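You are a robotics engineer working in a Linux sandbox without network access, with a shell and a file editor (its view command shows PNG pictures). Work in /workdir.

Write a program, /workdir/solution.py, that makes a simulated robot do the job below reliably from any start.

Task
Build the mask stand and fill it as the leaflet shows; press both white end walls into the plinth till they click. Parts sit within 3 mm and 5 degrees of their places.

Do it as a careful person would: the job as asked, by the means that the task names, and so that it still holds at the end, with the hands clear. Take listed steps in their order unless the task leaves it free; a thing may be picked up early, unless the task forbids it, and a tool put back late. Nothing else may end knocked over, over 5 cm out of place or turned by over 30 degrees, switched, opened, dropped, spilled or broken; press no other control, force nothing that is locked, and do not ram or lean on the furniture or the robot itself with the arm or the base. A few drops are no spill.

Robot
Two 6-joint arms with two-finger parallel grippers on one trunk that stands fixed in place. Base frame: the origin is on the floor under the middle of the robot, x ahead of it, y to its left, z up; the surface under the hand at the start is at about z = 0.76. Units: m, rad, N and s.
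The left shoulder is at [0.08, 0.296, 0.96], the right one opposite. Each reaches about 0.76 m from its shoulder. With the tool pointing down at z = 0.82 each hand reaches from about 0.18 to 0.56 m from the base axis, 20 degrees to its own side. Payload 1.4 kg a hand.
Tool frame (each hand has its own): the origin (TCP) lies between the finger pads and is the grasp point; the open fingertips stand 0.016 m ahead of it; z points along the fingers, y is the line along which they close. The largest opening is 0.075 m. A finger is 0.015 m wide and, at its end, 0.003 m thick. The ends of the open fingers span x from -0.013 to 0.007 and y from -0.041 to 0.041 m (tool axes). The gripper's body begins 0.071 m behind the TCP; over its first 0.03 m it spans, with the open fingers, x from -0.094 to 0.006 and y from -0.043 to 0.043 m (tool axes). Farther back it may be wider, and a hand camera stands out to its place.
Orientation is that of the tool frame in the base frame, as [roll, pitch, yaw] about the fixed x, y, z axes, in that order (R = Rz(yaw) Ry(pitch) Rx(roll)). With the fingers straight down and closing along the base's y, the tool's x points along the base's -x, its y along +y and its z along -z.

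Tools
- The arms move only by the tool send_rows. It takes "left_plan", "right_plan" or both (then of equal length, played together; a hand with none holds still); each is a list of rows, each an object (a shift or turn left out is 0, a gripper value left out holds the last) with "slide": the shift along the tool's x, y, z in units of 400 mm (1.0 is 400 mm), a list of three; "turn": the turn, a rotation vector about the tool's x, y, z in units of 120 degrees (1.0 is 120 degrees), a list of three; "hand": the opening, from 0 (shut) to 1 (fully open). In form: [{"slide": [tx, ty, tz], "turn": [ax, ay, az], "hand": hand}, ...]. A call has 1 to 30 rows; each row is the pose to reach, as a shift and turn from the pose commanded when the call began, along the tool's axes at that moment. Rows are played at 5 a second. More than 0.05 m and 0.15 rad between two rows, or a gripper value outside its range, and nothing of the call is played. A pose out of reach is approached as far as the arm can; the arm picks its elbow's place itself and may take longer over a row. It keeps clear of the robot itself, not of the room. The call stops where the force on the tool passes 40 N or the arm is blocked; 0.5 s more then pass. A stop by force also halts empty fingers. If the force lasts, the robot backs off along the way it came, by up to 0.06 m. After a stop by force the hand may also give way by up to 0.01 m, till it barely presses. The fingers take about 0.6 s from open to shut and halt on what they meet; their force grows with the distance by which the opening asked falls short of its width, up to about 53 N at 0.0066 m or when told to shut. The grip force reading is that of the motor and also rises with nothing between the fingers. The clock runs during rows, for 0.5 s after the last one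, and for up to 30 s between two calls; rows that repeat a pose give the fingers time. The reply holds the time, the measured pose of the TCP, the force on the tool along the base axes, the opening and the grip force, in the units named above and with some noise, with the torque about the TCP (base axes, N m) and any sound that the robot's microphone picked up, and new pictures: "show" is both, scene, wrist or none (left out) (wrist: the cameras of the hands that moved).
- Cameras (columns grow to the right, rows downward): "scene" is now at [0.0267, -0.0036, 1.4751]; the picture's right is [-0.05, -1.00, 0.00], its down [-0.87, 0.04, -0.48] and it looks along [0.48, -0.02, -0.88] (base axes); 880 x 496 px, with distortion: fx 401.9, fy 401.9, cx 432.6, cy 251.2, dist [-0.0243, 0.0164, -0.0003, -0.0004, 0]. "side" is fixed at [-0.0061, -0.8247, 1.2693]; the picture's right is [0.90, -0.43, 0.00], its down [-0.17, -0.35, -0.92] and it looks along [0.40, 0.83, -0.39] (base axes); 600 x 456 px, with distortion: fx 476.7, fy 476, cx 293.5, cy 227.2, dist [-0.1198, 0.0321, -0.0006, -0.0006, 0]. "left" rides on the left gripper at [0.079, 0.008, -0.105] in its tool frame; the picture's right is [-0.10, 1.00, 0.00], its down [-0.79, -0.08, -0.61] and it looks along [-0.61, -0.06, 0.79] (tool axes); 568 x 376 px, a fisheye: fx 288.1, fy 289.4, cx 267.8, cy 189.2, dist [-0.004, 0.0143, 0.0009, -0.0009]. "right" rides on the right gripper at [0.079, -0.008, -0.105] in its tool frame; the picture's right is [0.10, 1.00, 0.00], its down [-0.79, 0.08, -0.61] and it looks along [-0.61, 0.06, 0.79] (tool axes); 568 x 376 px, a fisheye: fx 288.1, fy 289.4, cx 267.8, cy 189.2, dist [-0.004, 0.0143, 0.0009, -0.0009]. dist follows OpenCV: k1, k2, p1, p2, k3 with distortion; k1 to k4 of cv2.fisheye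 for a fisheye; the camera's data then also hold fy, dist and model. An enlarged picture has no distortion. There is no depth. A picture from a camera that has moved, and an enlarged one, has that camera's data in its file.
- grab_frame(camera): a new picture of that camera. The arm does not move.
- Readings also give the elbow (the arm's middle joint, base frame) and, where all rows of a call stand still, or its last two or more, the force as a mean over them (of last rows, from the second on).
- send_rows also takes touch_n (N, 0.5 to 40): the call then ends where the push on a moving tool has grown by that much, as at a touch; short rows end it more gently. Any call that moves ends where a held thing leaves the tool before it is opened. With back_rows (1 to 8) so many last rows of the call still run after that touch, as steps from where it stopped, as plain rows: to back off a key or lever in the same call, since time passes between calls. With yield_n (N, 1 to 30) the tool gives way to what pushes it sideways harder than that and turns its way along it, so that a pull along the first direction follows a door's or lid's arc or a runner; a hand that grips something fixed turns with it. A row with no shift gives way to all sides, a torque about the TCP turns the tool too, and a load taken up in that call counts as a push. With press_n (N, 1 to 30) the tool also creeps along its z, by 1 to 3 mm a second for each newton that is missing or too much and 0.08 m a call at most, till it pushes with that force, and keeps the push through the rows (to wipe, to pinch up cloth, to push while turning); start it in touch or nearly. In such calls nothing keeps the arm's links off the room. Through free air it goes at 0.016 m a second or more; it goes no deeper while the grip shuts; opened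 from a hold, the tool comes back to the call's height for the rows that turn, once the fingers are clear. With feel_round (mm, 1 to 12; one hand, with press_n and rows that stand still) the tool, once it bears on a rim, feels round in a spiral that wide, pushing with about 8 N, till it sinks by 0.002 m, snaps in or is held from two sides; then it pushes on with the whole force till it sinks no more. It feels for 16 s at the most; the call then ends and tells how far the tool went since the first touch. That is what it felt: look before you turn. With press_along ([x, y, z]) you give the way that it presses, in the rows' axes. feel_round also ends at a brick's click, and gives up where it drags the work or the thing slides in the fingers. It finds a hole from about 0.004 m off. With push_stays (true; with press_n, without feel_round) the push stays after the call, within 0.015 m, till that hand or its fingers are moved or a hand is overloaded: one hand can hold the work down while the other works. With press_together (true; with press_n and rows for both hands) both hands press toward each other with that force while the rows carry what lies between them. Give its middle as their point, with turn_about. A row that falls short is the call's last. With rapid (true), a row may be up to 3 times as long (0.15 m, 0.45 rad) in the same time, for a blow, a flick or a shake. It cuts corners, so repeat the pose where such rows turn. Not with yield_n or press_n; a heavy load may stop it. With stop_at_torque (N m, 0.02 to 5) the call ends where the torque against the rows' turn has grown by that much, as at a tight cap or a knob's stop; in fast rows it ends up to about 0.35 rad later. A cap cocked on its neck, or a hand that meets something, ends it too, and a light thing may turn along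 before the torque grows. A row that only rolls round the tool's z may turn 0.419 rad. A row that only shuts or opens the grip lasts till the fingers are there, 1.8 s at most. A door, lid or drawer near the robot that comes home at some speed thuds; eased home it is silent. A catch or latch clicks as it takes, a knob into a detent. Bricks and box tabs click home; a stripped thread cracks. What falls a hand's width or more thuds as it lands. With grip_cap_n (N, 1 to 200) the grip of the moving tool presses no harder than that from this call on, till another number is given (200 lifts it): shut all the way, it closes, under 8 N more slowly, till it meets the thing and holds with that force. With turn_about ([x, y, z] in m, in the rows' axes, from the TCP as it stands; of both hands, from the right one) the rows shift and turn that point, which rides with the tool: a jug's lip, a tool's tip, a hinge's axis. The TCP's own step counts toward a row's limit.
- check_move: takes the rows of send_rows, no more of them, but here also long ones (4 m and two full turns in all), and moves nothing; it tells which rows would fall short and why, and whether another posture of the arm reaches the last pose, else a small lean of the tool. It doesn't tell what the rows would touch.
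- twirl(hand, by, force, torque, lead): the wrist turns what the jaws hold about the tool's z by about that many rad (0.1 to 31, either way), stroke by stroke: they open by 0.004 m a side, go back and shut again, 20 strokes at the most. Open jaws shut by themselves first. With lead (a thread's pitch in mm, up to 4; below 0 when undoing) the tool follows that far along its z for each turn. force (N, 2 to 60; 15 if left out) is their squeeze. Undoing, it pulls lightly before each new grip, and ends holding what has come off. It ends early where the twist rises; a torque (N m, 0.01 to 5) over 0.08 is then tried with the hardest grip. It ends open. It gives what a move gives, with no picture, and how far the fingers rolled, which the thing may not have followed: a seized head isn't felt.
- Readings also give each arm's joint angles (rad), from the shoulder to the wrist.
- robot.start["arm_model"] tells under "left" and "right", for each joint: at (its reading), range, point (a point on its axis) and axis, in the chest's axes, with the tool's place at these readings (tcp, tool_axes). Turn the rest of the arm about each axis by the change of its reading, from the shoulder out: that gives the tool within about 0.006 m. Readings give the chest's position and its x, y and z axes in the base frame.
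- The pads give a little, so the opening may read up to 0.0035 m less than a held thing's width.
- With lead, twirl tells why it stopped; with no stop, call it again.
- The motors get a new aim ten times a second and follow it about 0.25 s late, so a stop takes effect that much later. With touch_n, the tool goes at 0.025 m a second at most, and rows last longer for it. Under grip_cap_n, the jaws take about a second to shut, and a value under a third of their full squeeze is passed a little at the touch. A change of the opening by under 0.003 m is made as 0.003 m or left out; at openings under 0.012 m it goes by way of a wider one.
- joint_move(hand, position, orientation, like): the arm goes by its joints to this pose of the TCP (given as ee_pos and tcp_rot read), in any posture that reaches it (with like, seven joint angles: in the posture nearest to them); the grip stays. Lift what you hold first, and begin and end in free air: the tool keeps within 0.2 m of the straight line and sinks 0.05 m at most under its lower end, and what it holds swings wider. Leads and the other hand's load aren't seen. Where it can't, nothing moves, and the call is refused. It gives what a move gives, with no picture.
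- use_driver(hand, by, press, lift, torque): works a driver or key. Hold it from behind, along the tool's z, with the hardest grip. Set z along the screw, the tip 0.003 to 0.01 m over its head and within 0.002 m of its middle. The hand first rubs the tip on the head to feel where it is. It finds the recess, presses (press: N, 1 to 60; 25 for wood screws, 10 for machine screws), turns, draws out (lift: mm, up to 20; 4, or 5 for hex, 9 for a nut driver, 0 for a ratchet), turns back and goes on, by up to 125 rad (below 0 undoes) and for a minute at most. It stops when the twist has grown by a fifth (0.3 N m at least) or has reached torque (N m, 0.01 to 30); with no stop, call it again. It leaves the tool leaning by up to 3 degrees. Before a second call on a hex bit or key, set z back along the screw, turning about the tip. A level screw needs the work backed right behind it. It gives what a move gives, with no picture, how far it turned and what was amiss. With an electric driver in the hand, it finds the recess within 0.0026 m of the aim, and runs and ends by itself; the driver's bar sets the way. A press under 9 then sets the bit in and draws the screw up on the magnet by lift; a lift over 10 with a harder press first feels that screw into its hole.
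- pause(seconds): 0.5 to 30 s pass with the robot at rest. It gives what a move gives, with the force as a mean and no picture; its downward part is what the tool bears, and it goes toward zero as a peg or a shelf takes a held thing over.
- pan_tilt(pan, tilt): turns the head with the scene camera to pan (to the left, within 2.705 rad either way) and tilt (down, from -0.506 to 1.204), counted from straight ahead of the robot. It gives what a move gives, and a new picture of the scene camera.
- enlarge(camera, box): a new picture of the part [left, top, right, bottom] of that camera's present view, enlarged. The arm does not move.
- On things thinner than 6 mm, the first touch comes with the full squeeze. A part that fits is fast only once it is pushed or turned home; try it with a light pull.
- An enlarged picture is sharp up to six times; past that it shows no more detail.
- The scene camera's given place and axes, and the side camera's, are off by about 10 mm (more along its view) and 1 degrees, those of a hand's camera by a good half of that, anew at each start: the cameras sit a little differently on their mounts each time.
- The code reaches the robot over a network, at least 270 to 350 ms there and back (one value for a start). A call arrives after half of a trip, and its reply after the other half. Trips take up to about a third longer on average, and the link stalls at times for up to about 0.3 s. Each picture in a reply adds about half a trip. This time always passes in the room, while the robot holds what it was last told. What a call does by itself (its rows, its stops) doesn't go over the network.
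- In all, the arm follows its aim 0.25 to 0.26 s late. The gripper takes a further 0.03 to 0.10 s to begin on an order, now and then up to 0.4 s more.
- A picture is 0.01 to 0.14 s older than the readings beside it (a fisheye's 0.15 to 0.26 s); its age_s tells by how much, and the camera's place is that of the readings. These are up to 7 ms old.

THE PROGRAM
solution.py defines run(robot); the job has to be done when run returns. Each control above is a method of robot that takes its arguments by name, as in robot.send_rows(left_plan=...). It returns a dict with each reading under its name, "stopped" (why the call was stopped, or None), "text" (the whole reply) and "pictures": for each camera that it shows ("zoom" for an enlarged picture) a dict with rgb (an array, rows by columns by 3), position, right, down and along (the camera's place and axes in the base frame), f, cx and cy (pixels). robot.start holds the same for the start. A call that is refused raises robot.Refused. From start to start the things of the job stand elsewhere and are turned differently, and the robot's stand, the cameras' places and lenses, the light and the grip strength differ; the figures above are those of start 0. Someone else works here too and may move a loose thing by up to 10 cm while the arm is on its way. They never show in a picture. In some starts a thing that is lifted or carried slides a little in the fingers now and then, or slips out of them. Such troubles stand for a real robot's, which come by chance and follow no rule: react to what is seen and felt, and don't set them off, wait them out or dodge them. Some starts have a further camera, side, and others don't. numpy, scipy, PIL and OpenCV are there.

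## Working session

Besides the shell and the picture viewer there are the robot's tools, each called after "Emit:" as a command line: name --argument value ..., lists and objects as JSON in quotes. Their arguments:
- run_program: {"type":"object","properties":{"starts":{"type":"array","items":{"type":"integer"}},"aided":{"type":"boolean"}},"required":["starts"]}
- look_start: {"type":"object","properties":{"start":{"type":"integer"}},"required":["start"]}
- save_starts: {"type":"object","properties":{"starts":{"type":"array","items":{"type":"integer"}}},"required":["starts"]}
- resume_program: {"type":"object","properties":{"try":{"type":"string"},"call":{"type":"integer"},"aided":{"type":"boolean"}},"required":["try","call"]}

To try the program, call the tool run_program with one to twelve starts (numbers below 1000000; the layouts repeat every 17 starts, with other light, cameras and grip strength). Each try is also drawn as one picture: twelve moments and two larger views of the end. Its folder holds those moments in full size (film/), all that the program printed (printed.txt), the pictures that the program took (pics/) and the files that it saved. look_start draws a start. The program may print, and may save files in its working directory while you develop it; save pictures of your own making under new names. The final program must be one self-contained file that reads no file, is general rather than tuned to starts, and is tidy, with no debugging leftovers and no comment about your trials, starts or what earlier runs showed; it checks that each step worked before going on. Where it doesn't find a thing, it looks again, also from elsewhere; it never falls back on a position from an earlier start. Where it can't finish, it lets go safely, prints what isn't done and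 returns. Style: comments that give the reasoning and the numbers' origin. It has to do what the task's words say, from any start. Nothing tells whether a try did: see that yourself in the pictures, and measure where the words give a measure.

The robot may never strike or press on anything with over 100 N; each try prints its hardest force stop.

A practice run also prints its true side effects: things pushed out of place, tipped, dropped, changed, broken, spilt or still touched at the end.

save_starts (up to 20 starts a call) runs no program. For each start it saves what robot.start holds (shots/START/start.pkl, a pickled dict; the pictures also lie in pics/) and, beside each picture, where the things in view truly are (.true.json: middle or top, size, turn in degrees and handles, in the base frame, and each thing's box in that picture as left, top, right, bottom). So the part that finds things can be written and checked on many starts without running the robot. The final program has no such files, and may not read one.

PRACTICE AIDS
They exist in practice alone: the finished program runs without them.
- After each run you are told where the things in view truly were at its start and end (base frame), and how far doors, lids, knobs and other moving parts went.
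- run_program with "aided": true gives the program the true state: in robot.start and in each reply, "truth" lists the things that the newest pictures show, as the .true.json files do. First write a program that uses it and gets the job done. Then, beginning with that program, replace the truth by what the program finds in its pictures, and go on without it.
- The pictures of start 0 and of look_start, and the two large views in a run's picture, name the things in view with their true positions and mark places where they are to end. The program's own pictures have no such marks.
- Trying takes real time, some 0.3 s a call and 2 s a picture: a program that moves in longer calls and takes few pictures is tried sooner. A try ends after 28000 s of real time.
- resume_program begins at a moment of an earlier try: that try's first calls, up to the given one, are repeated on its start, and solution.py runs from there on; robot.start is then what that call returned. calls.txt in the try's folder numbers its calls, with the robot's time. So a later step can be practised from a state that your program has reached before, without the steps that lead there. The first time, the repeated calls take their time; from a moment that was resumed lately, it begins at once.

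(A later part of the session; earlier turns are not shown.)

```bash
cd /workdir; cat src/60_arm.py src/65_route.py src/70_bench.py
```

```text
# ---------------------------------------------------------------- the arms

class Trouble(Exception):
    """A step did not work out."""


class Listener:
    """The robot's controls, with a count of the sounds in their replies."""

    def __init__(self, robot):
        self.controls, self.start, self.heard = robot, robot.start, Counter()

    def call(self, control, **arguments):
        reply = getattr(self.controls, control)(**arguments)
        for sounds in re.findall(r"heard: (.*)", reply["text"]):
            self.heard.update(re.findall(r"[a-z]+", sounds))
        return reply


class Calibration:
    """Where the hand truly is, given its readings.

    The readings err by millimetres and degrees. The hand's camera shows the
    true pose; a shift of the base, offsets of the joints and a shift of the
    tool are fitted to all that it has shown.
    """

    SPREAD = np.r_[np.array([12, 12, 3]) * MM, np.array([0.3, 0.3, 1]) * DEG,
                   np.array([1, 1, 1, 2, 2, 3]) * DEG,
                   np.ones(3) * 2 * MM, np.ones(3) * 1.5 * DEG]
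    NOISE = np.r_[np.ones(3) * 1.5 * MM, np.ones(3) * 0.35 * DEG]

    def __init__(self, chain):
        self.chain = chain
        self.held, self.pull = np.diag(self.SPREAD ** -2), np.zeros(18)
        self.base, self.offsets, self.tool = np.eye(4), np.zeros(6), np.eye(4)

    def hands(self, q):
        return self.base @ self.chain.forward(q + self.offsets) @ self.tool

    def solve(self, hands):
        """As Chain.solve, for true poses of the hand."""
        q, links = self.chain.solve(inverse(self.base) @ hands
                                    @ inverse(self.tool))
        return q - self.offsets, apply(self.base, links)

    def slopes(self, q):
        T = self.chain.forward(q)[0]
        base = np.eye(6)
        base[:3, 3:] = np.cross(T[:3, 3], np.eye(3))
        return np.c_[base, self.chain.jacobian(q), np.kron(np.eye(2), T[:3, :3])]

    def learn(self, q, hand):
        A = self.slopes(q) / self.NOISE[:, None]
        known = np.linalg.solve(self.held, self.pull)
        miss = gap(self.hands(q)[0], hand) / self.NOISE
        self.held += A.T @ A
        self.pull += A.T @ (miss + A @ known)
        base, self.offsets, tool = np.linalg.solve(self.held, self.pull).reshape(3, 6)
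        self.base, self.tool = nudged(np.eye(4), base), nudged(np.eye(4), tool)

    def doubt(self, q):
        """How many millimetres and degrees the estimate may be off."""
        A = self.slopes(q)
        spread = np.sqrt(np.diag(A @ np.linalg.solve(self.held, A.T))
                         + self.NOISE ** 2)
        return spread[:3].max() / MM, spread[3:].max() / DEG


class Arm:
    """One arm, moved by true poses of its hand."""

    # Friction lets each joint rest this far (rad) either side of its aim. A
    # tremor of twice that, fading out, leaves the tool within half a
    # millimetre. Shoulder and elbow swing against each other to keep it small.
    TREMOR = np.array([4.5, 12, -10.5, 13, 9, 8]) * 1e-3
    FADE = np.linspace(2.4, 0.8, 10)
    STIFFNESS = np.array([80.0, 80, 80, 10, 10, 10])  # N m per rad
    WIDEST = 75 * MM

    def __init__(self, robot, side):
        self.robot, self.side = robot, side
        start = robot.start
        chest = pose(np.array(start["chest axes"]).T, start["chest position"])
        self.chain = Chain(start["arm_model"][side], chest)
        self.calibration = Calibration(self.chain)
        self.note(start)
        self.lens = start["pictures"][side]
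        self.mount = inverse(self.read) @ camera_pose(self.lens)
        self.camera = Body(side + " camera")
        self.order = self.read      # the pose last commanded
        self.adrift = True          # ... which is only a guess at times
        self.sag = np.zeros(6)      # aim less reading of the joints, at rest
        self.leftover = np.zeros(6)  # what the calibration misses just here
        self.load = self.grip = None  # the held part, and the hand in its frame

    def note(self, reply):
        self.reply = reply
        angles = Rotation.from_euler("xyz", reply[self.side + "_tcp_rot"])
        self.read = pose(angles.as_matrix(), reply[self.side + "_ee_pos"])
        self.q = self.chain.solve(self.read)[0][0]
        self.opening = reply[self.side + "_gripper_width"]

    @property
    def hand(self):
        return nudged(self.calibration.hands(self.q)[0], self.leftover)

    def saw_hand_at(self, hand):
        self.calibration.learn(self.q, hand)
        self.leftover = gap(self.calibration.hands(self.q)[0], hand)

    def joints(self, hands):
        return self.calibration.solve(
            np.array([nudged(T, -self.leftover) for T in hands]))[0]

    def spare(self, hands):
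        return self.chain.spare(self.calibration.solve(np.asarray(hands))[0])

    def boxes(self, hands, opening):
        """The hand, the wrist and the two long links at each of its poses."""
        hands = np.reshape(hands, (-1, 4, 4))
        elbow, wrist, cross = self.calibration.solve(hands)[1].transpose(1, 0, 2)
        hinge = unit(np.cross(Z, cross - self.chain.points[0]))
        # The wrist's link runs 0.0735 m down and 0.04 m back to the crossing;
        # the sideways hinge's motor sticks out 0.1 m ahead of that.
        outward = rotated(unit(wrist - cross), hinge,
                          np.array(90 * DEG + np.arctan2(0.04, 0.0735)))
        links = ((self.chain.shoulder + 0 * elbow, elbow, 0.04),
                 (elbow, wrist, 0.036), (wrist, cross, 0.04),
                 (cross, cross + 0.07 * outward, 0.034))
        sets = [Boxes.riding(hands, corners_of(hand_boxes(opening)))]
        for start, end, half in links:
            along = unit(end - start)
            axes = np.stack([along, hinge, np.cross(along, hinge)], 2)
            halves = np.full(start.shape, half)
            halves[:, 0] = np.linalg.norm(end - start, axis=1) / 2 + 0.8 * half
            sets.append(Boxes((start + end)[:, None] / 2, axes[:, None],
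                              halves[:, None]))
        return Boxes.join(sets)

    def play(self, aims, opening=None, **options):
        """Send rows of joint aims."""
        low, high = self.chain.limits.T
        orders = []
        for T in self.chain.forward(np.clip(aims, low + 0.004, high - 0.004)):
            orders += line(([self.order] + orders)[-1], T, 0.048, 0.145)
        for first in range(0, len(orders), 30):
            rows = []
            for T in orders[first:first + 30]:
                step = inverse(self.order) @ T
                rows.append({"slide": (step[:3, 3] / 0.4).tolist(),
                             "turn": (turn_vector(step) / (120 * DEG)).tolist()})
                if opening is not None:
                    rows[-1]["hand"] = float(np.clip(opening / self.WIDEST, 0, 1))
            self.note(self.robot.call("send_rows", **{self.side + "_plan": rows}, **options))
            self.order = T
            if self.load:
                self.load.T = self.hand @ inverse(self.grip)
            if self.reply["stopped"] or "out of reach" in self.reply["text"]:
                self.order, self.adrift = self.read, True
                raise Trouble(f"the {self.side} arm was stopped: "
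                              f"{self.reply['stopped'] or 'out of reach'}")

    def regain(self):
        """Make the commanded pose known again, by an order in the base frame."""
        q = np.clip(self.q, *(self.chain.limits + [0.02, -0.02]).T)
        self.order = self.chain.forward(q)[0]
        angles = Rotation.from_matrix(self.order[:3, :3]).as_euler("xyz")
        self.note(self.robot.call(
            "joint_move", hand=self.side, position=self.order[:3, 3].tolist(),
            orientation=angles.tolist(), like=np.insert(q, 2, 0).tolist()))
        self.adrift = False

    def follow(self, q, tremor=0.0, free=True, **options):
        """Go through joint angles, trembling on the way if asked, and settle
        at the last. If that is in free air, the sag is noted."""
        sizes = np.r_[np.full(len(q), tremor), self.FADE, 0]
        sizes *= (-1) ** np.arange(len(sizes))[::-1]
        q = np.vstack([q] + [q[-1]] * (len(self.FADE) + 1))
        self.play(q + self.sag + np.outer(sizes, self.TREMOR), **options)
        if free:
            self.sag += 0.45 * np.clip(q[-1] - self.q, -0.02, 0.02)

    def creep(self, q):
        """Go through joint angles with no tremor, which would shake what the
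        hand touches. Instead, each moving joint's aim leads by its friction."""
        way = np.vstack([self.q, q, q[-1], q[-1]])
        lead = np.clip((way[3:] - way[:-3]) / 0.004, -1, 1) * abs(self.TREMOR)
        self.play(np.vstack([q + lead, q[-1] + lead[-1]]) + self.sag)

    def glide(self, goal, pace=0.012, **options):
        """Move the hand along a straight line, so many metres to a row."""
        hands = line(self.hand, goal, pace, pace * 4)
        if self.spare(hands).min() < -0.01:
            raise Trouble(f"the {self.side} arm can't reach that far")
        self.follow(self.joints(hands), **options)

    def set_opening(self, opening, **options):
        aim = self.chain.solve(self.order)[0]
        self.play(np.repeat(aim, 3, 0), opening, **options)


# ------------------------------------------------------------------ routes

SWING = np.array([0.5, 0.5, 0.4, 0.25, 0.2, 0.12])  # tool's metres per rad


class Route:
    """A way for an arm from where it is to a pose of its hand: the shortest
    one through random postures that keeps clear, checked lazily."""

    # Fast moves stray by up to 10 mm and slow ones by half of that.
    MARGINS = (25 * MM, 14 * MM)

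    def __init__(self, arm, goal, obstacles, opening):
        self.arm, self.goal = arm, goal
        self.obstacles, self.opening = obstacles, opening
        self.ends = np.vstack([arm.q, arm.joints([goal])])
        self.end_room = self.room(self.ends)
        self.rng = np.random.default_rng(0)
        for self.margin in self.MARGINS:
            self.corners = self.search()
            if self.corners is not None:
                return
        raise Trouble(f"the {arm.side} arm finds no clear way")

    def room(self, q):
        arm = self.arm
        hands = arm.calibration.hands(q)
        boxes = [arm.boxes(hands, self.opening)]
        if arm.load:
            boxes.append(Boxes.riding(hands @ inverse(arm.grip),
                                      arm.load.shape.bounds))
        return Boxes.join(boxes).clearance(self.obstacles)

    def clear(self, q):
        """The ends may be close to things; from there on the gap has to grow."""
        away = np.linalg.norm((q[:, None] - self.ends) * SWING, axis=2)
        needed = (self.end_room - 0.25 * abs(self.end_room) - MM + 0.1 * away).min(1)
        return self.room(q) >= np.minimum(needed, self.margin)

    @staticmethod
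    def between(a, b):
        count = int(np.linalg.norm((b - a) * SWING) / 0.01) + 2
        return np.linspace(a, b, count)

    def exits(self):
        """Postures on straight lines from both ends, to get out of narrows."""
        hands = []
        for T in (self.arm.hand, self.goal):
            across = unit(T[:3, 1] * [1, 1, 0])
            ways = [Z] + [unit(rotated(across, Z, np.array(k * 90 * DEG)) + rise * Z)
                          for k in range(4) for rise in (0, 1)]
            hands += [shifted(T, far * way) for way in ways for far in (0.035, 0.07, 0.11)]
        return self.arm.joints(hands)

    def postures(self, spread, count=200):
        """Poses above the straight way, and postures scattered round them."""
        arm, start, (first, last) = self.arm, self.arm.hand, self.ends
        shares = np.clip(self.rng.uniform(-0.5, 1.5, count), 0, 1)
        lifts = self.rng.uniform(0, 0.2, count)
        step = gap(start, self.goal)
        q = arm.joints([shifted(nudged(start, share * step), lift * Z)
                        for share, lift in zip(shares, lifts)])
        lost = arm.chain.spare(q) < -0.5
        q[lost] = first + np.outer(shares[lost], last - first)
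        q += self.rng.normal(0, spread, q.shape) / np.maximum(SWING, 0.4)
        return np.clip(q, *(arm.chain.limits + [0.06, -0.06]).T)

    def passable(self, a, b):
        return self.clear(self.between(a, b)).all()

    def search(self):
        if self.passable(*self.ends):
            return self.ends
        nodes, checked = self.ends, {}
        for spread in (0, 0.01, 0.04, 0.1, 0.2):
            more = self.postures(spread) if spread else self.exits()
            more = more[self.arm.chain.spare(more) > 0.05]
            nodes = np.vstack([nodes, more[self.clear(more)][:70]])
            lengths = np.linalg.norm((nodes[:, None] - nodes) * SWING, axis=2)
            near = lengths.argsort(1).argsort(1) <= 12
            lengths *= near | near.T
            for _ in range(300):
                for leg, good in checked.items():
                    lengths[leg] *= good
                before = shortest_path(lengths, indices=0, return_predecessors=True)[1]
                way = [1]
                while way[0] > 0:
                    way.insert(0, before[way[0]])
                if way[0] < 0:
                    break
                legs = list(zip(way, way[1:]))
                for a, b in legs:
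                    if (a, b) not in checked:
                        checked[a, b] = checked[b, a] = self.passable(nodes[a], nodes[b])
                if all(checked[leg] for leg in legs):
                    return self.shortened(nodes[way])
        return None

    def shortened(self, corners):
        if len(corners) <= 2:
            return corners
        k = next((k for k in range(len(corners) - 1, 1, -1)
                  if self.passable(corners[0], corners[k])), 1)
        return np.vstack([corners[:1], self.shortened(corners[k:])])

    def rows(self, pace):
        """Joint angles row by row: slow at the corners and where it is tight."""
        rows = []
        for a, b in zip(self.corners, self.corners[1:]):
            q = self.between(a, b)
            gone = np.linalg.norm((q - a) * SWING, axis=1)
            ramp = np.sqrt(0.02 * (np.minimum(gone, gone[-1] - gone) + 0.003))
            tight = np.maximum(1.5 * (self.room(q) - 7 * MM), 0.007)
            speed = np.minimum(np.minimum(ramp, tight), pace)
            time = np.r_[0, np.cumsum(np.diff(gone) / np.minimum(speed[1:], speed[:-1]))]
            ticks = np.linspace(0, time[-1], int(time[-1]) + 2)[1:]
            rows.append(a + np.outer(np.interp(ticks, time, np.linspace(0, 1, len(q))), b - a))
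        return np.vstack(rows)


# --------------------------------------------------------------- the bench

class Part(Body):
    """A thing on the table. A part of the stand has a place in the plinth's
    frame, and may go in either way round. It clears the stand at `entry`
    above that place, and meets its close fit at `mouth` (millimetres)."""

    click_force = None  # what it took to click a wall home
    pops = 0            # how many pops had been heard when it was last pressed

    def __init__(self, name, shape, place=None, entry=0, either_way=False, mouth=None):
        super().__init__(name, shape)
        self.place, self.either_way = place, either_way
        self.entry, self.mouth = entry * MM, (mouth or entry) * MM

    @property
    def corners(self):
        ends = np.array(np.meshgrid(*self.shape.bounds.T)).reshape(3, -1).T
        return apply(self.T, ends)


def upright(T, z):
    """The pose stood up straight at a height, facing the same way."""
    return at(*T[:2, 3], z) @ spin(Z, heading(T[:3, 1]) - 90 * DEG)


HALF_TURN = spin(Z, np.pi)
BOARD_Z = TABLE_Z + BOARD_THICK * MM


class Bench:
    """What is known of the things on the table, and the means to look."""

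    HAND_BOX = [120, 0, 420, 200]  # the fingers and all that lies ahead of them

    def __init__(self, robot):
        self.robot = Listener(robot)
        self.arms = self.left, self.right = [Arm(self.robot, side)
                                             for side in ("left", "right")]
        self.lens = robot.start["pictures"]["scene"]
        self.head = Body("scene camera", T=camera_pose(self.lens))
        self.board, self.blocks = Part("board", BOARD), Part("blocks", BLOCKS)
        self.leaflet = Part("leaflet", LEAFLET)
        self.plinth = Part("plinth", PLINTH)
        self.blocks.carrier, self.blocks.local = self.board, None
        top = PLINTH_TOP * MM
        self.walls = [Part(f"{side} wall", WALL,
                           at(0, y * MM, SLOT_FLOOR * MM) @ spin(Z, 90 * DEG), 14, True)
                      for side, y in (("left", SLOT_Y), ("right", -SLOT_Y))]
        self.panels = [Part(f"{colour} panel", PANELS[colour], at(x * MM, 0, top), 116)
                       for colour, x in (("blue", GROOVE_X), ("orange", 0),
                                         ("green", -GROOVE_X))]
        self.bundles = [Part(f"{colour} bundle", BUNDLES[colour], at(x * MM, 0, top),
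                             entry, True)
                        for colour, x, entry in (("yellow", -GROOVE_X / 2, 62),
                                                 ("blue", GROOVE_X / 2, 116))]
        self.rail = Part("header rail", RAIL, at(z=117 * MM), 21, True, 11)
        self.parts = self.walls + self.panels + self.bundles + [self.rail]

    @property
    def things(self):
        every = [self.board, self.blocks, self.plinth, self.leaflet] + self.parts
        return [thing for thing in every if thing.T is not None]

    def other(self, arm):
        return self.left if arm is self.right else self.right

    def obstacles(self, arm, but=(), parked=False):
        """All that an arm has to keep clear of; the other arm as well, unless
        that is going to be parked."""
        sets = [Boxes.riding(thing.T, thing.shape.boxes if thing is self.blocks
                             else thing.shape.bounds)
                for thing in self.things
                if thing is not arm.load and thing not in but]
        # The table and the robot's mast; and whatever is piled up beside the
        # board, taken to be 160 mm high on its left and 40 mm on its right.
        sets.append(Boxes.riding(at(), corners_of(
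            [(150, 1500, -1500, 1500, 700, TABLE_Z / MM), (-60, 90, -70, 70, 0, 1600)])))
        if self.board.T is not None:
            sets.append(Boxes.riding(self.board.T, corners_of(
                [(-250, 500, 430, 900, -10, 150), (100, 500, -900, -370, -10, 20)])))
        other = self.other(arm)
        if not parked:
            sets.append(other.boxes(other.hand, other.opening))
        return Boxes.join(sets)

    def travel(self, arm, goal, opening=None):
        """Take the hand to a pose by a clear way."""
        if arm.adrift:
            arm.regain()
        arm.leftover = np.zeros(6)
        route = Route(arm, goal, self.obstacles(arm), max(arm.opening, opening or 0))
        arm.follow(route.rows(0.03 if arm.load else 0.045), opening=opening)

    def park(self, arm):
        """Put the arm out of the way and out of the scene camera's view."""
        side = 1 if arm is self.left else -1
        home = (at(0.27, side * 0.47, 1.03) @ spin(Z, side * 35 * DEG)
                @ spin(Y, -15 * DEG) @ DOWN)
        if apart(arm.hand, home)[0] > 0.05:
            self.travel(arm, home)

    def hand_view(self, arm, box=HAND_BOX):
        reply = self.robot.call("enlarge", camera=arm.side, box=box)
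        arm.camera.T = arm.hand @ arm.mount
        view = View(reply["pictures"]["zoom"], arm.camera)
        view.blockers = Boxes.riding(arm.hand, corners_of(hand_boxes(arm.opening)[:-1]))
        return view

    def head_view(self, points, margin=12):
        """The scene camera's picture of some points, enlarged to fit."""
        local = apply(inverse(self.head.T), points)
        lens = self.lens
        rays = local[:, :2] / local[:, 2:]
        rays *= 1 + lens["dist"][0] * np.sum(rays ** 2, 1, keepdims=True)
        pixels = lens["f"] * rays + [lens["cx"], lens["cy"]]
        size = np.array(lens["rgb"].shape[1::-1])
        span = np.ptp(pixels, axis=0) + 2 * margin
        half = size * np.clip(max(span / size), 1 / 6, 1) / 2
        middle = np.clip((pixels.max(0) + pixels.min(0)) / 2, half, size - half)
        box = np.r_[middle - half, middle + half].round().astype(int).tolist()
        reply = self.robot.call("enlarge", camera="scene", box=box)
        view = View(reply["pictures"]["zoom"], self.head)
        view.blockers = Boxes.join([a.boxes(a.hand, a.opening) for a in self.arms])
        return view

    def calibrate_mount(self, arm, view):
        """Find where the camera sits on the hand, from the open fingers."""
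        camera = Body("camera", T=arm.mount)
        fingers = Body("fingers", FINGERS, np.eye(4))
        view.camera, blockers, view.blockers = camera, view.blockers, None
        fit = Fit([view], [fingers], [], [camera],
                  [Prior(camera, arm.mount, (4, 4, 6), 0.6)], tries=200)
        view.camera, view.blockers = arm.camera, blockers
        if fit.support()[1] > 0.6:
            arm.mount = camera.T
            arm.camera.T = arm.hand @ arm.mount
        return fit.support()[1]

    def locate_hand(self, arm, view):
        """Fit the hand's camera to the things whose poses are known."""
        known = [thing for thing in self.things if thing is not arm.load]
        guess, best = arm.camera.T, (-1, 0, None)
        mm, deg = arm.calibration.doubt(arm.q)
        for widen, tries in ((1.3, 40 if deg < 1 else 200), (3, 200)):
            arm.camera.T = guess
            Fit([view], known, self.things, [arm.camera],
                [Prior(arm.camera, guess, widen * mm, widen * deg)], tries)
            fit = Fit([view], known, self.things, [arm.camera],
                      [Prior(arm.camera, arm.camera.T, 2, 0.5)], 16)
            best = max(best, (*fit.support()[::-1], arm.camera.T), key=lambda b: b[0])
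            if best[0] > 0.55:
                break
        share, count, arm.camera.T = best
        return share > 0.4 and count > 40

    def prior(self, thing):
        """Where a thing should be now, given where it was last seen."""
        if thing.carrier is self.plinth:
            return Prior(thing, thing.local, 1, 0.7, anchor=self.plinth)
        if thing is self.plinth:
            return Prior(thing, upright(thing.T, BOARD_Z), (2, 2, 0.1), (0.03, 0.03, 1))
        if thing.T[2, 2] > 0.997 and abs(thing.T[2, 3] - BOARD_Z) < 4 * MM:
            return Prior(thing, upright(thing.T, BOARD_Z), (2, 2, 0.3), (0.2, 0.8, 1))
        return Prior(thing, thing.T, 2, 1.5)

    def look(self, arm, focus=(), overhead=None, loose=1):
        """Look with the hand's camera, and with the scene camera at the
        points given; update the hand, its load and the things in focus."""
        views = [self.hand_view(arm)]
        if not self.locate_hand(arm, views[0]):
            arm.camera.T = arm.hand @ arm.mount
        free = [arm.camera] + list(focus)
        priors = [Prior(arm.camera, arm.camera.T, 2, 0.5)]
        priors += [self.prior(thing) for thing in focus]
        if arm.load:
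            held = inverse(arm.grip @ arm.mount)
            arm.load.T = arm.camera.T @ held
            free.append(arm.load)
            # The pads fix the part's plane; within that plane it can slide.
            priors.append(Prior(arm.load, held, loose * np.array([0.7, 2, 2]),
                                loose * np.array([2, 0.5, 0.5]), anchor=arm.camera))
        if overhead is not None:
            views.append(self.head_view(overhead))
            free.append(self.head)
            priors.append(Prior(self.head, self.head.T, 0.5, 0.05))
        fit = Fit(views, self.things, self.things, free, priors)
        arm.saw_hand_at(arm.camera.T @ inverse(arm.mount))
        if arm.load:
            arm.grip = inverse(arm.load.T) @ arm.hand
        return fit
```

```bash
cd /workdir; cat src/80_grips.py src/90_steps.py; cat dev/shim.py dev/flow.py dev/lib.py dev/s1.py
```

```text
# ------------------------------------------------------------------- grips

REACH_MARGIN = 0.07  # rad; the sag and the tremor need about half of it


def grip_choices(shape, leans=(0,)):
    """Ways to take a standing part by its faces from above: the hand's pose
    in the part's frame when it closes and when it holds, and how awkward
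    each is. The hand may slant within the part's plane; a part that is free
    to rock also lets it lean across, and then swings into line."""
    closing, holding, costs = [], [], []
    end = int(shape.high[1] / MM) - 15
    for y in range(-(end // 15) * 15, end + 1, 15):
        for depth in (4, 12, 22, 35):
            if depth > shape.size[2] / MM - 20:
                continue
            point = at(0, y * MM, shape.high[2] - depth * MM)
            for slant in range(-70, 71, 10):
                for side in (-90, 90):
                    turned = spin(X, slant * DEG) @ spin(Z, side * DEG) @ DOWN
                    for lean in leans:
                        closing.append(point @ spin(Y, lean * DEG) @ turned)
                        holding.append(point @ turned)
                        costs.append((slant / 45) ** 2 + (y / 60) ** 2
                                     + ((depth - 18) / 25) ** 2 + (lean / 20) ** 2)
    return np.array(closing), np.array(holding), np.array(costs)


def awkwardness(arm, hands, opening, obstacles, least_gap=1.5 * MM):
    """A cost for each pose of the hand, which grows as it nears the arm's
    limits or an obstacle, and is infinite where it comes too near."""
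    spare = arm.spare(hands)
    cost = np.full(len(hands), np.inf)
    can = np.flatnonzero(spare > REACH_MARGIN)
    for some in np.array_split(can, len(can) // 200 + 1):
        if len(some):
            room = arm.boxes(hands[some], opening).clearance(obstacles, 0.02)
            cost[some] = np.where(room > least_gap, 0.05 / spare[some]
                                  + 4 * MM / np.maximum(room, least_gap), np.inf)
    return cost


def way_out(arm, hand, opening, obstacles, far=0.05):
    """A pose from which the fingers can come in straight, and to which they
    can leave: back along the tool, straight up, or something in between."""
    ends = [shifted(hand, far * unit(up * Z - (1 - up) * hand[:3, 2]))
            for up in (0, 0.35, 0.7, 1)]
    costs = [awkwardness(arm, np.array(line(hand, end, 0.01, 1)), opening,
                         obstacles, -1).sum() for end in ends]
    return ends[np.argmin(costs)]


class Carry:
    """The least awkward way for one hand to take a standing part to a goal:
    the arm, the hand's pose in the part's frame as it closes and as it holds,
    and the goal, turned round if that is allowed and easier."""

    def __init__(self, bench, part, goals, entry, arms=None):
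        rocks = part in bench.bundles
        closing, holding, plain = grip_choices(
            part.shape, (0, -12, 12, -24, 24, -36, 36) if rocks else (0,))
        thick = part.shape.size[0]
        own = Boxes.riding(at(), part.shape.bounds)
        body = corners_of(hand_boxes(thick)[-3:])
        plain[Boxes.riding(holding, body).clearance(own, 0.01) < 5 * MM] = np.inf
        self.cost = np.inf
        for arm in arms or bench.arms:
            obstacles = bench.obstacles(arm, [part], parked=True)
            for goal in goals:
                stops = [(part.T @ closing, thick + 0.02),
                         (at(z=0.025) @ part.T @ closing, thick)]
                stops += [(at(z=z) @ goal @ holding, thick + 0.006)
                          for z in (0, entry / 2, entry + 0.02)]
                costs = plain.copy()
                for hands, _ in stops:
                    costs[arm.spare(hands) < REACH_MARGIN] = np.inf
                order = np.argsort(costs)[:np.isfinite(costs).sum()]
                for some in np.array_split(order, len(order) // 150 + 1):
                    if not len(some) or costs[some[0]] > self.cost:
                        break
                    total = costs[some] + sum(
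                        awkwardness(arm, hands[some], opening, obstacles)
                        for hands, opening in stops) / 2
                    if total.min() < self.cost:
                        k = some[np.argmin(total)]
                        self.cost, self.arm, self.goal = total.min(), arm, goal
                        self.closing, self.holding = closing[k], holding[k]


# -------------------------------------------------------- taking and fitting

BUNDLE_GRIP = 20  # N: holds a bundle of masks without crushing it
CLICK_FORCES = (12, 20, 28, 36)  # N; the robot stops a call at 40
SHUT_TIP = 18 * MM  # how far the shut fingertips stand ahead of the TCP


def shows(fit, thing, share=0.5):
    count, found = fit.support(thing)
    return count >= 15 and found >= share


def close_on(bench, arm, part, width):
    """Shut the fingers on a part and make sure that they hold it."""
    arm.set_opening(0, grip_cap_n=BUNDLE_GRIP if part in bench.bundles else 200)
    arm.note(bench.robot.call("pause", seconds=0.8))
    # The pads give by up to 3.5 mm.
    if not max(width - 5 * MM, 0.4 * MM) < arm.opening < width + 4 * MM:
        raise Trouble(f"the fingers missed the {part.name}")


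def reach_for(bench, arm, part, grip, opening):
    """Bring the open fingers round a part, correcting by the hand's camera."""
    bench.park(bench.other(arm))
    obstacles = bench.obstacles(arm, [part])
    bench.travel(arm, way_out(arm, part.T @ grip, opening, obstacles, 0.065), opening)
    if not shows(bench.look(arm, [part], part.corners), part):
        raise Trouble(f"the {part.name} is not where it was")
    arm.glide(part.T @ grip, 0.008)
    bench.look(arm, [part])
    if apart(arm.hand, part.T @ grip)[0] > 1.5 * MM:
        arm.glide(part.T @ grip)


def take(bench, part, carry):
    arm, thick = carry.arm, part.shape.size[0]
    lean = abs(carry.closing[0, 2])
    reach_for(bench, arm, part, carry.closing, thick + 0.02 + 0.03 * lean)
    close_on(bench, arm, part, thick)
    part.ride_on(None)
    arm.load, arm.grip = part, carry.holding @ inverse(part.T @ carry.closing) @ arm.hand
    arm.grip[0, 3] = 0  # the jaws centre it
    # 25 mm clears the 16 mm blocks that parts stand between.
    arm.glide(shifted(arm.hand, 0.025 * Z), 0.005, tremor=1.5)
    if not shows(bench.look(arm, overhead=part.corners, loose=3), part):
        raise Trouble(f"the {part.name} can't be seen in the hand")


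def foot_of(part, goal):
    """Where the two ends of a part's foot are, less where they should be."""
    ends = np.outer([-1, 1], Y) * part.shape.high[1]
    return apply(inverse(goal) @ part.T, ends) - ends


def look_at_stand(bench, arm, loose=1):
    """See the held part and the stand together, and make sure of both."""
    part = arm.load
    points = np.vstack([part.corners, bench.plinth.corners])
    for loose in (loose, 6):
        fit = bench.look(arm, [bench.plinth], points, loose)
        if shows(fit, part, 0.65) and shows(fit, bench.plinth):
            return
    if not (shows(fit, part) and shows(fit, bench.plinth)):
        raise Trouble(f"the {part.name} and the plinth can't both be seen")


def bring(bench, arm, way, touching=False):
    """Move the held part through poses that are given in the plinth's frame.
    The catch of a wall springs at a nudge of 1 N, so walls are touched softly."""
    hands = [arm.hand]
    for T in way:
        hands += line(hands[-1], bench.plinth.T @ T @ arm.grip, 0.002, 0.01)
    if arm.spare(hands).min() < -0.01:
        raise Trouble(f"the {arm.side} arm can't reach that far")
    if touching and arm.load not in bench.walls:
        arm.creep(arm.joints(hands[1:]))
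    else:
        arm.follow(arm.joints(hands[1:]), tremor=1.5, free=not touching)


def line_up(bench, arm, T):
    """Hover with the part's foot as near to a pose as friction allows: each
    settling lands within about a millimetre, so try a few."""
    for allowed in (0.4, 0.5, 0.6, 0.8, 1.0):
        bring(bench, arm, [T])
        miss = foot_of(arm.load, bench.plinth.T @ T)
        if abs(miss * [1, 0.6, 0]).max() < allowed * MM:
            break


def way_in(bench, arm, place):
    """The held part's poses over its opening, just inside it, and well in.

    A slot has only 0.5 mm of play. So a wall goes in with its nearer corner
    first and 6 mm short of the slot's end, slides up to that end, and is
    then set upright: only the line-up across the slot has to be right.
    """
    part = arm.load
    end = 0
    if part in bench.walls:
        along = (bench.plinth.T @ place)[:3, 1]
        end = -np.sign(along @ (arm.hand[:3, 3] - arm.chain.shoulder))
    corner = at(y=end * part.shape.high[1])

    def lowered(depth, short, tilt):
        return (place @ at(0, -end * short * MM, part.mouth - depth * MM)
                @ corner @ spin(X, -end * tilt * DEG) @ inverse(corner))

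    return (lowered(-3, 6, 4), lowered(6, 6, 4),
            [lowered(6, -3, 4), lowered(8, -3, 0), lowered(9, 0, 0)])


def lower_into(bench, arm, place):
    """Carry the held part to the stand and lower it into its place."""
    part = arm.load

    def heights():
        return foot_of(part, bench.plinth.T @ place)[:, 2]

    bench.travel(arm, bench.plinth.T @ at(z=part.entry + 0.02) @ place @ arm.grip)
    look_at_stand(bench, arm, loose=3)
    over, inside, further = way_in(bench, arm, place)
    bring(bench, arm, [at(z=part.entry - part.mouth + 0.002) @ over])
    # Should the pictures mislead, later attempts aim a little to each side.
    for aside in ((0, 0), (0, 0), (0, 0), (1, 0), (-1, 0), (0, 1), (0, -1), (2, 0), (-2, 0)):
        aside = at(*np.array(aside) * MM)
        look_at_stand(bench, arm)
        line_up(bench, arm, over @ aside)
        bring(bench, arm, [inside @ aside], touching=True)
        print("dip", foot_of(part, bench.plinth.T @ at(z=part.mouth) @ place).ravel() / MM)
        if heights().min() < part.mouth - 0.002:
            bring(bench, arm, further, touching=True)
            look_at_stand(bench, arm)
            print("in", foot_of(part, bench.plinth.T @ at(z=part.mouth) @ place).ravel() / MM)
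            if heights().max() < part.mouth - 0.003:
                break
        bring(bench, arm, [at(z=0.003) @ over], touching=True)
    else:
        raise Trouble(f"the {part.name} does not go in")
    # In stages, so that a jam is noticed before the soft arm pushes hard.
    top = heights().mean()
    for stage in np.linspace(top, 0.001, int(top / 0.04) + 2)[1:]:
        bring(bench, arm, [at(z=stage) @ place], touching=True)
        print("stage", round(stage / MM), foot_of(part, bench.plinth.T @ at(z=stage) @ place).ravel() / MM)
        if heights().min() > stage + 0.012:
            raise Trouble(f"the {part.name} jams")


def press_down(bench, arm, forces):
    """Press straight down, harder each time, till a click is heard. The aim
    of each joint leads by just what the force bends it. Returns that force."""
    rest = arm.q + arm.sag
    lever = arm.chain.jacobian(arm.q).T @ np.r_[-Z, 0, 0, 0] / arm.STIFFNESS
    force, clicks = 0, bench.robot.heard["snap"]
    for harder in forces:
        ramp = np.r_[np.linspace(force, harder, 4)[1:], harder, harder]
        arm.play(rest + np.outer(ramp, lever))
        force = harder
        if bench.robot.heard["snap"] > clicks:
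            return force
    return None


def press_on(bench, part, spots, forces):
    """Press a part of the stand down with shut fingers, at the handiest of
    some spots along its top."""
    hands, costs = [], []
    for y, pitch, roll, yaw in product(spots, range(-45, 16, 15), range(-30, 31, 15),
                                       range(-90, 91, 45)):
        tip = apply(part.T, [0, y * MM, part.shape.high[2]])
        hands.append(at(*tip) @ spin(Y, pitch * DEG) @ spin(X, roll * DEG)
                     @ spin(Z, yaw * DEG) @ DOWN @ at(z=-SHUT_TIP))
        costs.append((pitch / 20) ** 2 + (roll / 15) ** 2 + abs(y) / 60)
    hands = np.array(hands)
    costs = np.array([costs + sum(awkwardness(arm, at(z=z) @ hands, 0, bench.obstacles(
        arm, [part], parked=True)) for z in (0.002, 0.025)) for arm in bench.arms])
    if costs.min() == np.inf:
        raise Trouble(f"no hand can press on the {part.name}")
    side, k = np.unravel_index(costs.argmin(), costs.shape)
    arm, spot = bench.arms[side], inverse(part.T) @ hands[k]
    bench.park(bench.other(arm))
    bench.travel(arm, at(z=0.025) @ hands[k], 0)
    bench.look(arm, [bench.plinth, part], np.vstack([part.corners, bench.plinth.corners]))
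    arm.glide(at(z=0.008) @ part.T @ spot, 0.005)
    arm.creep(arm.joints(line(arm.hand, at(z=-0.002) @ part.T @ spot, 0.002, 0.01)))
    print("touch", gap(part.T @ spot, arm.hand)[:3] / MM)
    touching = arm.hand
    force = press_down(bench, arm, forces)
    part.pops = bench.robot.heard["pop"]
    arm.play(arm.joints([at(z=z) @ touching for z in (0.008, 0.025)]) + arm.sag)
    return force


def let_go(bench, arm):
    part, arm.load = arm.load, None
    opening = max(part.shape.size[0] + 0.008, 0.014)
    arm.set_opening(opening)
    away = way_out(arm, arm.hand, opening, bench.obstacles(arm, [part]), 0.06)
    arm.creep(arm.joints(line(arm.hand, away, 0.006, 0.02)))


def click_again(bench):
    """A nudge at a wall's top can spring its catch. That is heard as a pop
    but can't be seen, so a wall not pressed since the last pop is pressed."""
    for _ in range(12):
        doubtful = [wall for wall in bench.walls
                    if wall.click_force and wall.pops < bench.robot.heard["pop"]]
        if not doubtful:
            return
        wall = min(doubtful, key=lambda wall: wall.pops)
        print("again", wall.name, press_on(bench, wall, (-30, -20, 20, 30),
                 [f for f in CLICK_FORCES if f <= wall.click_force + 8]))


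def install(bench, part):
    places = [part.place] + [part.place @ HALF_TURN] * part.either_way
    carry = Carry(bench, part, [bench.plinth.T @ p for p in places], part.entry)
    if carry.cost == np.inf:
        raise Trouble(f"no hand can take the {part.name} to its place")
    arm, place = carry.arm, inverse(bench.plinth.T) @ carry.goal
    take(bench, part, carry)
    lower_into(bench, arm, place)
    if part in bench.walls:
        rest = arm.q
        part.click_force = press_down(bench, arm, CLICK_FORCES)
        part.pops = bench.robot.heard["pop"]
        arm.play(np.array([rest + arm.sag] * 2))
        if not part.click_force:
            raise Trouble(f"the {part.name} did not click")
    let_go(bench, arm)
    part.ride_on(bench.plinth)
    bench.look(arm, [bench.plinth, part], np.vstack([part.corners, bench.plinth.corners]))
    print("placed", gap(place, part.local)[:3] / MM, gap(place, part.local)[3:] / DEG)
    if part not in bench.panels[:2] + bench.bundles[:1]:
        click_again(bench)
"""Development harness: recorder, checkpoints, overlays."""
import sys; sys.path.insert(0,'/workdir/dev')
import lib; lib.load()
from lib import *
import layouts
np.set_printoptions(precision=2,suppress=True,linewidth=200)
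class Rec:
    def __init__(s,robot,n=0): s._r=robot; s.start=robot.start; s.Refused=robot.Refused; s.n=n; s.last=robot.start; s.truth=None
    def __getattr__(s,name):
        if name.startswith('_'): raise AttributeError(name)
        def f(**kw):
            s.n+=1; r=getattr(s._r,name)(**kw); s.last=r
            if r.get('truth'): s.truth=r['truth']
            for l in r['text'].split('\n'):
                if any(w in l.lower() for w in('sound','click','thud','stopped','slid','heard')): print(f'  [{s.n}] {l[:200]}')
            return r
        return f
class P(pickle.Pickler):
    def persistent_id(s,o): return 'robot' if isinstance(o,Rec) else None
def save(bench,name):
    with open(f'cp_{name}.pkl','wb') as f: P(f).dump((bench,bench.robot.controls.n))
    print('checkpoint',name,'call',bench.robot.controls.n)
def restore(path,rec):
    class U(pickle.Unpickler):
        def persistent_load(s,i): return rec
    b,n=U(open(path,'rb')).load()
    if rec is not None: rec.n=n
    return b
def fmt(g): return '[%s | %s]'%(' '.join('%.1f'%x for x in g[:3]/MM),' '.join('%.1f'%x for x in g[3:]/DEG))
def overlay(fit,name):
    ims=[]
    for v in dict.fromkeys(m.view for m in fit.marks):
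        im=np.ascontiguousarray(v.rgb.astype(np.uint8))
        for m,s in zip(fit.marks,fit.sure):
            if m.view is v:
                for p,k in zip(m.pixels,s): cv2.circle(im,tuple((p*16).astype(int)),13,(0,255,0) if k>.4 else (255,0,0),-1,cv2.LINE_AA,4)
        ims.append(im)
    if ims:
        h=max(i.shape[0] for i in ims); Image.fromarray(np.hstack([np.pad(i,((0,h-i.shape[0]),(0,0),(0,0))) for i in ims])).save(name+'.jpg',quality=88)
_look=Bench.look
def look(self,arm,*a,**k):
    before=arm.hand; g0=arm.grip; t=time.process_time(); fit=_look(self,arm,*a,**k); n=self.robot.controls.n
    overlay(fit,'o%03d'%n)
    sup=' '.join('%s:%d/%.2f'%(b.name.replace(' ','')[:7],*fit.support(b)) for b in fit.free if b.shape is not None)
    extra=''
    if arm.load and fit.H is not None:
        i=6*fit.free.index(arm.load); extra=' grip'+fmt(gap(g0,arm.grip))+' sd'+fmt(np.sqrt(np.diag(np.linalg.inv(fit.H)))[i:i+6])
    print(f'  [{n}] look {arm.side[0]} d{fmt(gap(before,arm.hand))} all:%d/%.2f'%fit.support(),sup,extra,'%.1fs'%(time.process_time()-t))
    return fit
Bench.look=look
def from_truth(b,start):
    L=layouts.layout(start%17)
    b.board.T=L['board']; b.blocks.local=np.eye(4); b.plinth.T=L['plinth']; b.walls[0].T=L['wall 1']; b.walls[1].T=L['wall 2']; b.rail.T=L['rail']
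    for p in b.panels+b.bundles: p.T=L[p.name]
    b.leaflet.T=L['board']@at(.235,0,-.0105)@LEAFLET_LEAN
def start_no(): return int(os.getcwd().split('start')[-1].split('_')[0])
def boot(robot):
    robot=Rec(robot); b=Bench(robot); from_truth(b,start_no()); b.leaflet.T=None
    for a in b.arms: b.park(a)
    v=b.head_view(apply(b.board.T,[[-.16,-.36,0],[-.16,.36,0],[.3,.4,.1],[.3,-.4,0]]))
    Fit([v],b.things,b.things,[b.head],[Prior(b.head,b.head.T,10,1)],200); f=Fit([v],b.things,b.things,[b.head],[Prior(b.head,b.head.T,2,.3)],50); overlay(f,'head')
    for a,y in ((b.left,.08),(b.right,-.1)):
        H=shifted(b.plinth.T@spin(Y,-25*DEG)@DOWN,[-.08,y,.19]); b.travel(a,H,.075)
        v=b.hand_view(a); m=a.mount; print('mount',b.calibrate_mount(a,v),fmt(gap(m,a.mount)))
        b.look(a,[b.plinth])
        if a is b.left: b.park(a)
    return b
def brief(n=3000):
    """keep the console short; everything goes to log.txt"""
    import builtins; f=open('log.txt','w'); real=builtins.print
    def p(*a,**k):
        real(*a,file=f,flush=True)
        if a and str(a[0]).startswith('#'): real(*a)
    builtins.print=p
def begin(robot):
    """fresh boot, or the checkpoint named in dev/resume.txt when resumed"""
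    brief()
    if robot.start['time']==0: return boot(robot)
    return restore('/workdir/runs/'+open('/workdir/dev/resume.txt').read().strip(),Rec(robot))
import sys; sys.path.insert(0,'/workdir/dev')
from shim import *
def run(robot):
    b=begin(robot)
    for p in b.parts:
        if p.carrier: continue
        save(b,p.name.replace(' ','_')); print('==',p.name)
        try: install(b,p)
        except Trouble as e:
            print('#',p.name,e); return
    for a in b.arms: b.park(a)
    print('# done')
import pickle,glob,json,sys,os,time
from PIL import Image
def load(*names):
    for f in sorted(glob.glob('/workdir/src/*.py')):
        if not names or os.path.basename(f)[:2] in names: exec(compile(open(f).read(),f,'exec'),globals())
def campose(p): return pose(Rotation.from_matrix(np.stack([p['right'],p['down'],p['along']],1)).as_matrix(),p['position'])
def readpic(f):
    p=json.load(open(f[:-4]+'.json')); p['rgb']=np.array(Image.open(f).convert('RGB')); return p
def draw(view,bodies,solids=None,scale=1):
    im=cv2.resize(view.rgb.astype(np.uint8),None,fx=scale,fy=scale,interpolation=cv2.INTER_CUBIC)
    placed=[(b.shape,b.T) for b in (solids or bodies)]
    for b in bodies:
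        m=Marks(view,b,placed)
        if not len(m): continue
        o,s=m.edges(3); sure=match(o,s,np.zeros(len(m)),1.0)[1]
        for p,k in zip(m.pixels,sure):
            cv2.circle(im,tuple((((p+0.5)*scale-0.5)*16).astype(int)),int(14),(0,255,0) if k>0.4 else (255,0,0),-1,cv2.LINE_AA,4)
    return im
from mont import mont
from shim import *
STARTS=[17,19,20,21,22,24,27,28,29,30,32,33]
def get(s):
    b=restore(f'/workdir/runs/020_start{s}/cp_views.pkl',None)
    vs=[]
    for v in b.views:
        w=View(dict(f=v.f,cx=v.centre[0]+.5,cy=v.centre[1]+.5,rgb=v.rgb),b.head); w.blockers=v.blockers; vs.append(w)
    return b,vs
if __name__=='__main__':
    mont([get(s)[1][1].rgb.astype(np.uint8) for s in (29,32,33,21)],'/workdir/v/a.png',2,.85)
```

```bash
cd /workdir; cat solution.py; cat dev/layouts.py dev/mont.py dev/s2.py dev/ev.sh; ls shots | head -30; ls runs; cd dev; python3 s1.py
```

```text
import sys; sys.path.insert(0,'/workdir/dev')
from shim import *
def run(robot):
    brief(); r=Rec(robot); b=Bench(r)
    for a in b.arms: b.park(a)
    views=[b.head_view(np.array([[.15,-.6,.76],[.15,.6,.76],[.85,0,.9]]))]
    B=layouts.layout(start_no()%17)['board']
    views.append(b.head_view(apply(B,[[-.17,-.36,0],[-.17,.36,0],[.3,.38,.1],[.3,-.38,0]])))
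    for v in views: v.slopes=None; v.rgb=v.rgb.astype(np.uint8)
    b.views=views; save(b,'views')
from lib import *
def truth_pose(t,shape):
    # part frame: x thickness, y length
    yaw=t['yaw']*DEG+(0 if 'wall' in t['name'] else 90*DEG)
    R=spin(Z,yaw)
    if t['tilt']>5:
        if R[0,0]<0: R=spin(Z,yaw+np.pi)
        R=R@spin(Y,t['tilt']*DEG)
    return at(*t['centre'])@R@at(*-shape.middle)
def layout(i):
    seen={}
    for f in glob.glob(f'/workdir/shots/{i}/pics/*.true.json'):
        for t in json.load(open(f))['things']: seen[(t['name'],tuple(t['centre']))]=t
    return things(seen.values())
def things(ts):
    out={}; walls=[]
    for t in ts:
        n=t['name']
        if n=='grey parts board': out['board']=at(t['centre'][0],t['centre'][1],0.7705)
        elif n=='mask stand plinth': out['plinth']=truth_pose(t,PLINTH)
        elif n=='header rail': out['rail']=truth_pose(t,RAIL)
        elif n.endswith('panel'): out[n]=truth_pose(t,PANELS[n.split()[0]])
        elif n.endswith('bundle'): out[n.split()[0]+' bundle']=truth_pose(t,BUNDLES[n.split()[0]])
        elif 'wall' in n: walls.append(truth_pose(t,WALL))
    for k,w in enumerate(sorted(walls,key=lambda T:-T[1,3])): out[f'wall {k+1}']=w
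    return out
SH={'board':BOARD,'plinth':PLINTH,'rail':RAIL,'wall 1':WALL,'wall 2':WALL,**{c+' panel':s for c,s in PANELS.items()},**{c+' bundle':s for c,s in BUNDLES.items()}}
import sys
from PIL import Image
def mont(files,out,cols=2,scale=1):
    ims=[Image.open(f) if isinstance(f,str) else Image.fromarray(f) for f in files]
    if scale!=1: ims=[i.resize((int(i.width*scale),int(i.height*scale)),Image.LANCZOS) for i in ims]
    w=max(i.width for i in ims); h=max(i.height for i in ims); rows=(len(ims)+cols-1)//cols
    W=Image.new('RGB',(w*cols,h*rows))
    for j,i in enumerate(ims): W.paste(i,((j%cols)*w,(j//cols)*h))
    W.save(out)
if __name__=='__main__': mont(sys.argv[3:],'/workdir/v/a.png',int(sys.argv[1]),float(sys.argv[2]))
from s1 import *
D={}
for s in STARTS:
    b,vs=get(s); from_truth(b,s); b.leaflet.T=None; v=vs[1]
    Fit([v],b.things,b.things,[b.head],[Prior(b.head,b.head.T,10,1)],200); f=Fit([v],b.things,b.things,[b.head],[Prior(b.head,b.head.T,2,.3)],50)
    rng=np.random.default_rng(0); placed=[(t.shape,t.T) for t in b.things]
    img=np.log(cv2.GaussianBlur(v.rgb,(0,0),1.5)+4)
    def sample(t,axis,sign,n=300):
        p=t.shape.low+t.shape.size*rng.uniform(.08,.92,(n,3)); p[:,axis]=(t.shape.high if sign>0 else t.shape.low)[axis]+sign*3e-4
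        p=apply(t.T,p); px=v.project(p)[0]; ok=v.holds(px)&~v.hidden(p,placed)
        return read_pixels(img,px[ok]) if ok.sum()>10 else np.zeros((0,3))
    ref=np.median(sample(b.board,2,1,1000),0); print(s,np.exp(ref).round(),'%.2f'%f.support()[1],end=' | ')
    for t in b.things:
        if t is b.blocks: continue
        for ax in range(3):
            for sg in(-1,1):
                c=sample(t,ax,sg)-ref
                if len(c): D.setdefault((t.name.replace('left ','').replace('right ',''),ax),[]).append(np.c_[c[:,0]-c[:,1],c[:,2]-c[:,1],c[:,1]])
print()
for k,c in D.items():
    c=np.vstack(c); print(k,len(c),*[np.percentile(c[:,i],[10,30,50,70,90]) for i in range(3)])
#!/bin/bash
# events of a run, on one line
for r in "$@"; do echo "--- $r"; /workdir/dev/lg.sh $r | grep -v "look" | sed 's/  */ /g; s/heard: //; s/\[ /[/g; s/ \]/]/g' | tr '\n' ';' | cut -c1-${W:-6000}; echo; done
0
1
10
11
12
13
14
15
16
2
3
4
5
6
7
8
9
002_start6
003_start6
004_start6
005_start6
006_start6
007_start14
007_start6
008_start6
009_start6
010_start6
011_start6
012_start1
012_start14
012_start23
012_start9
013_start23
014_start23
015_start1
016_start1
016_start14
017_start14
018_start14
019_start14
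020_start17
020_start19
020_start20
020_start21
020_start22
020_start24
020_start27
020_start28
020_start29
020_start30
020_start32
020_start33
```

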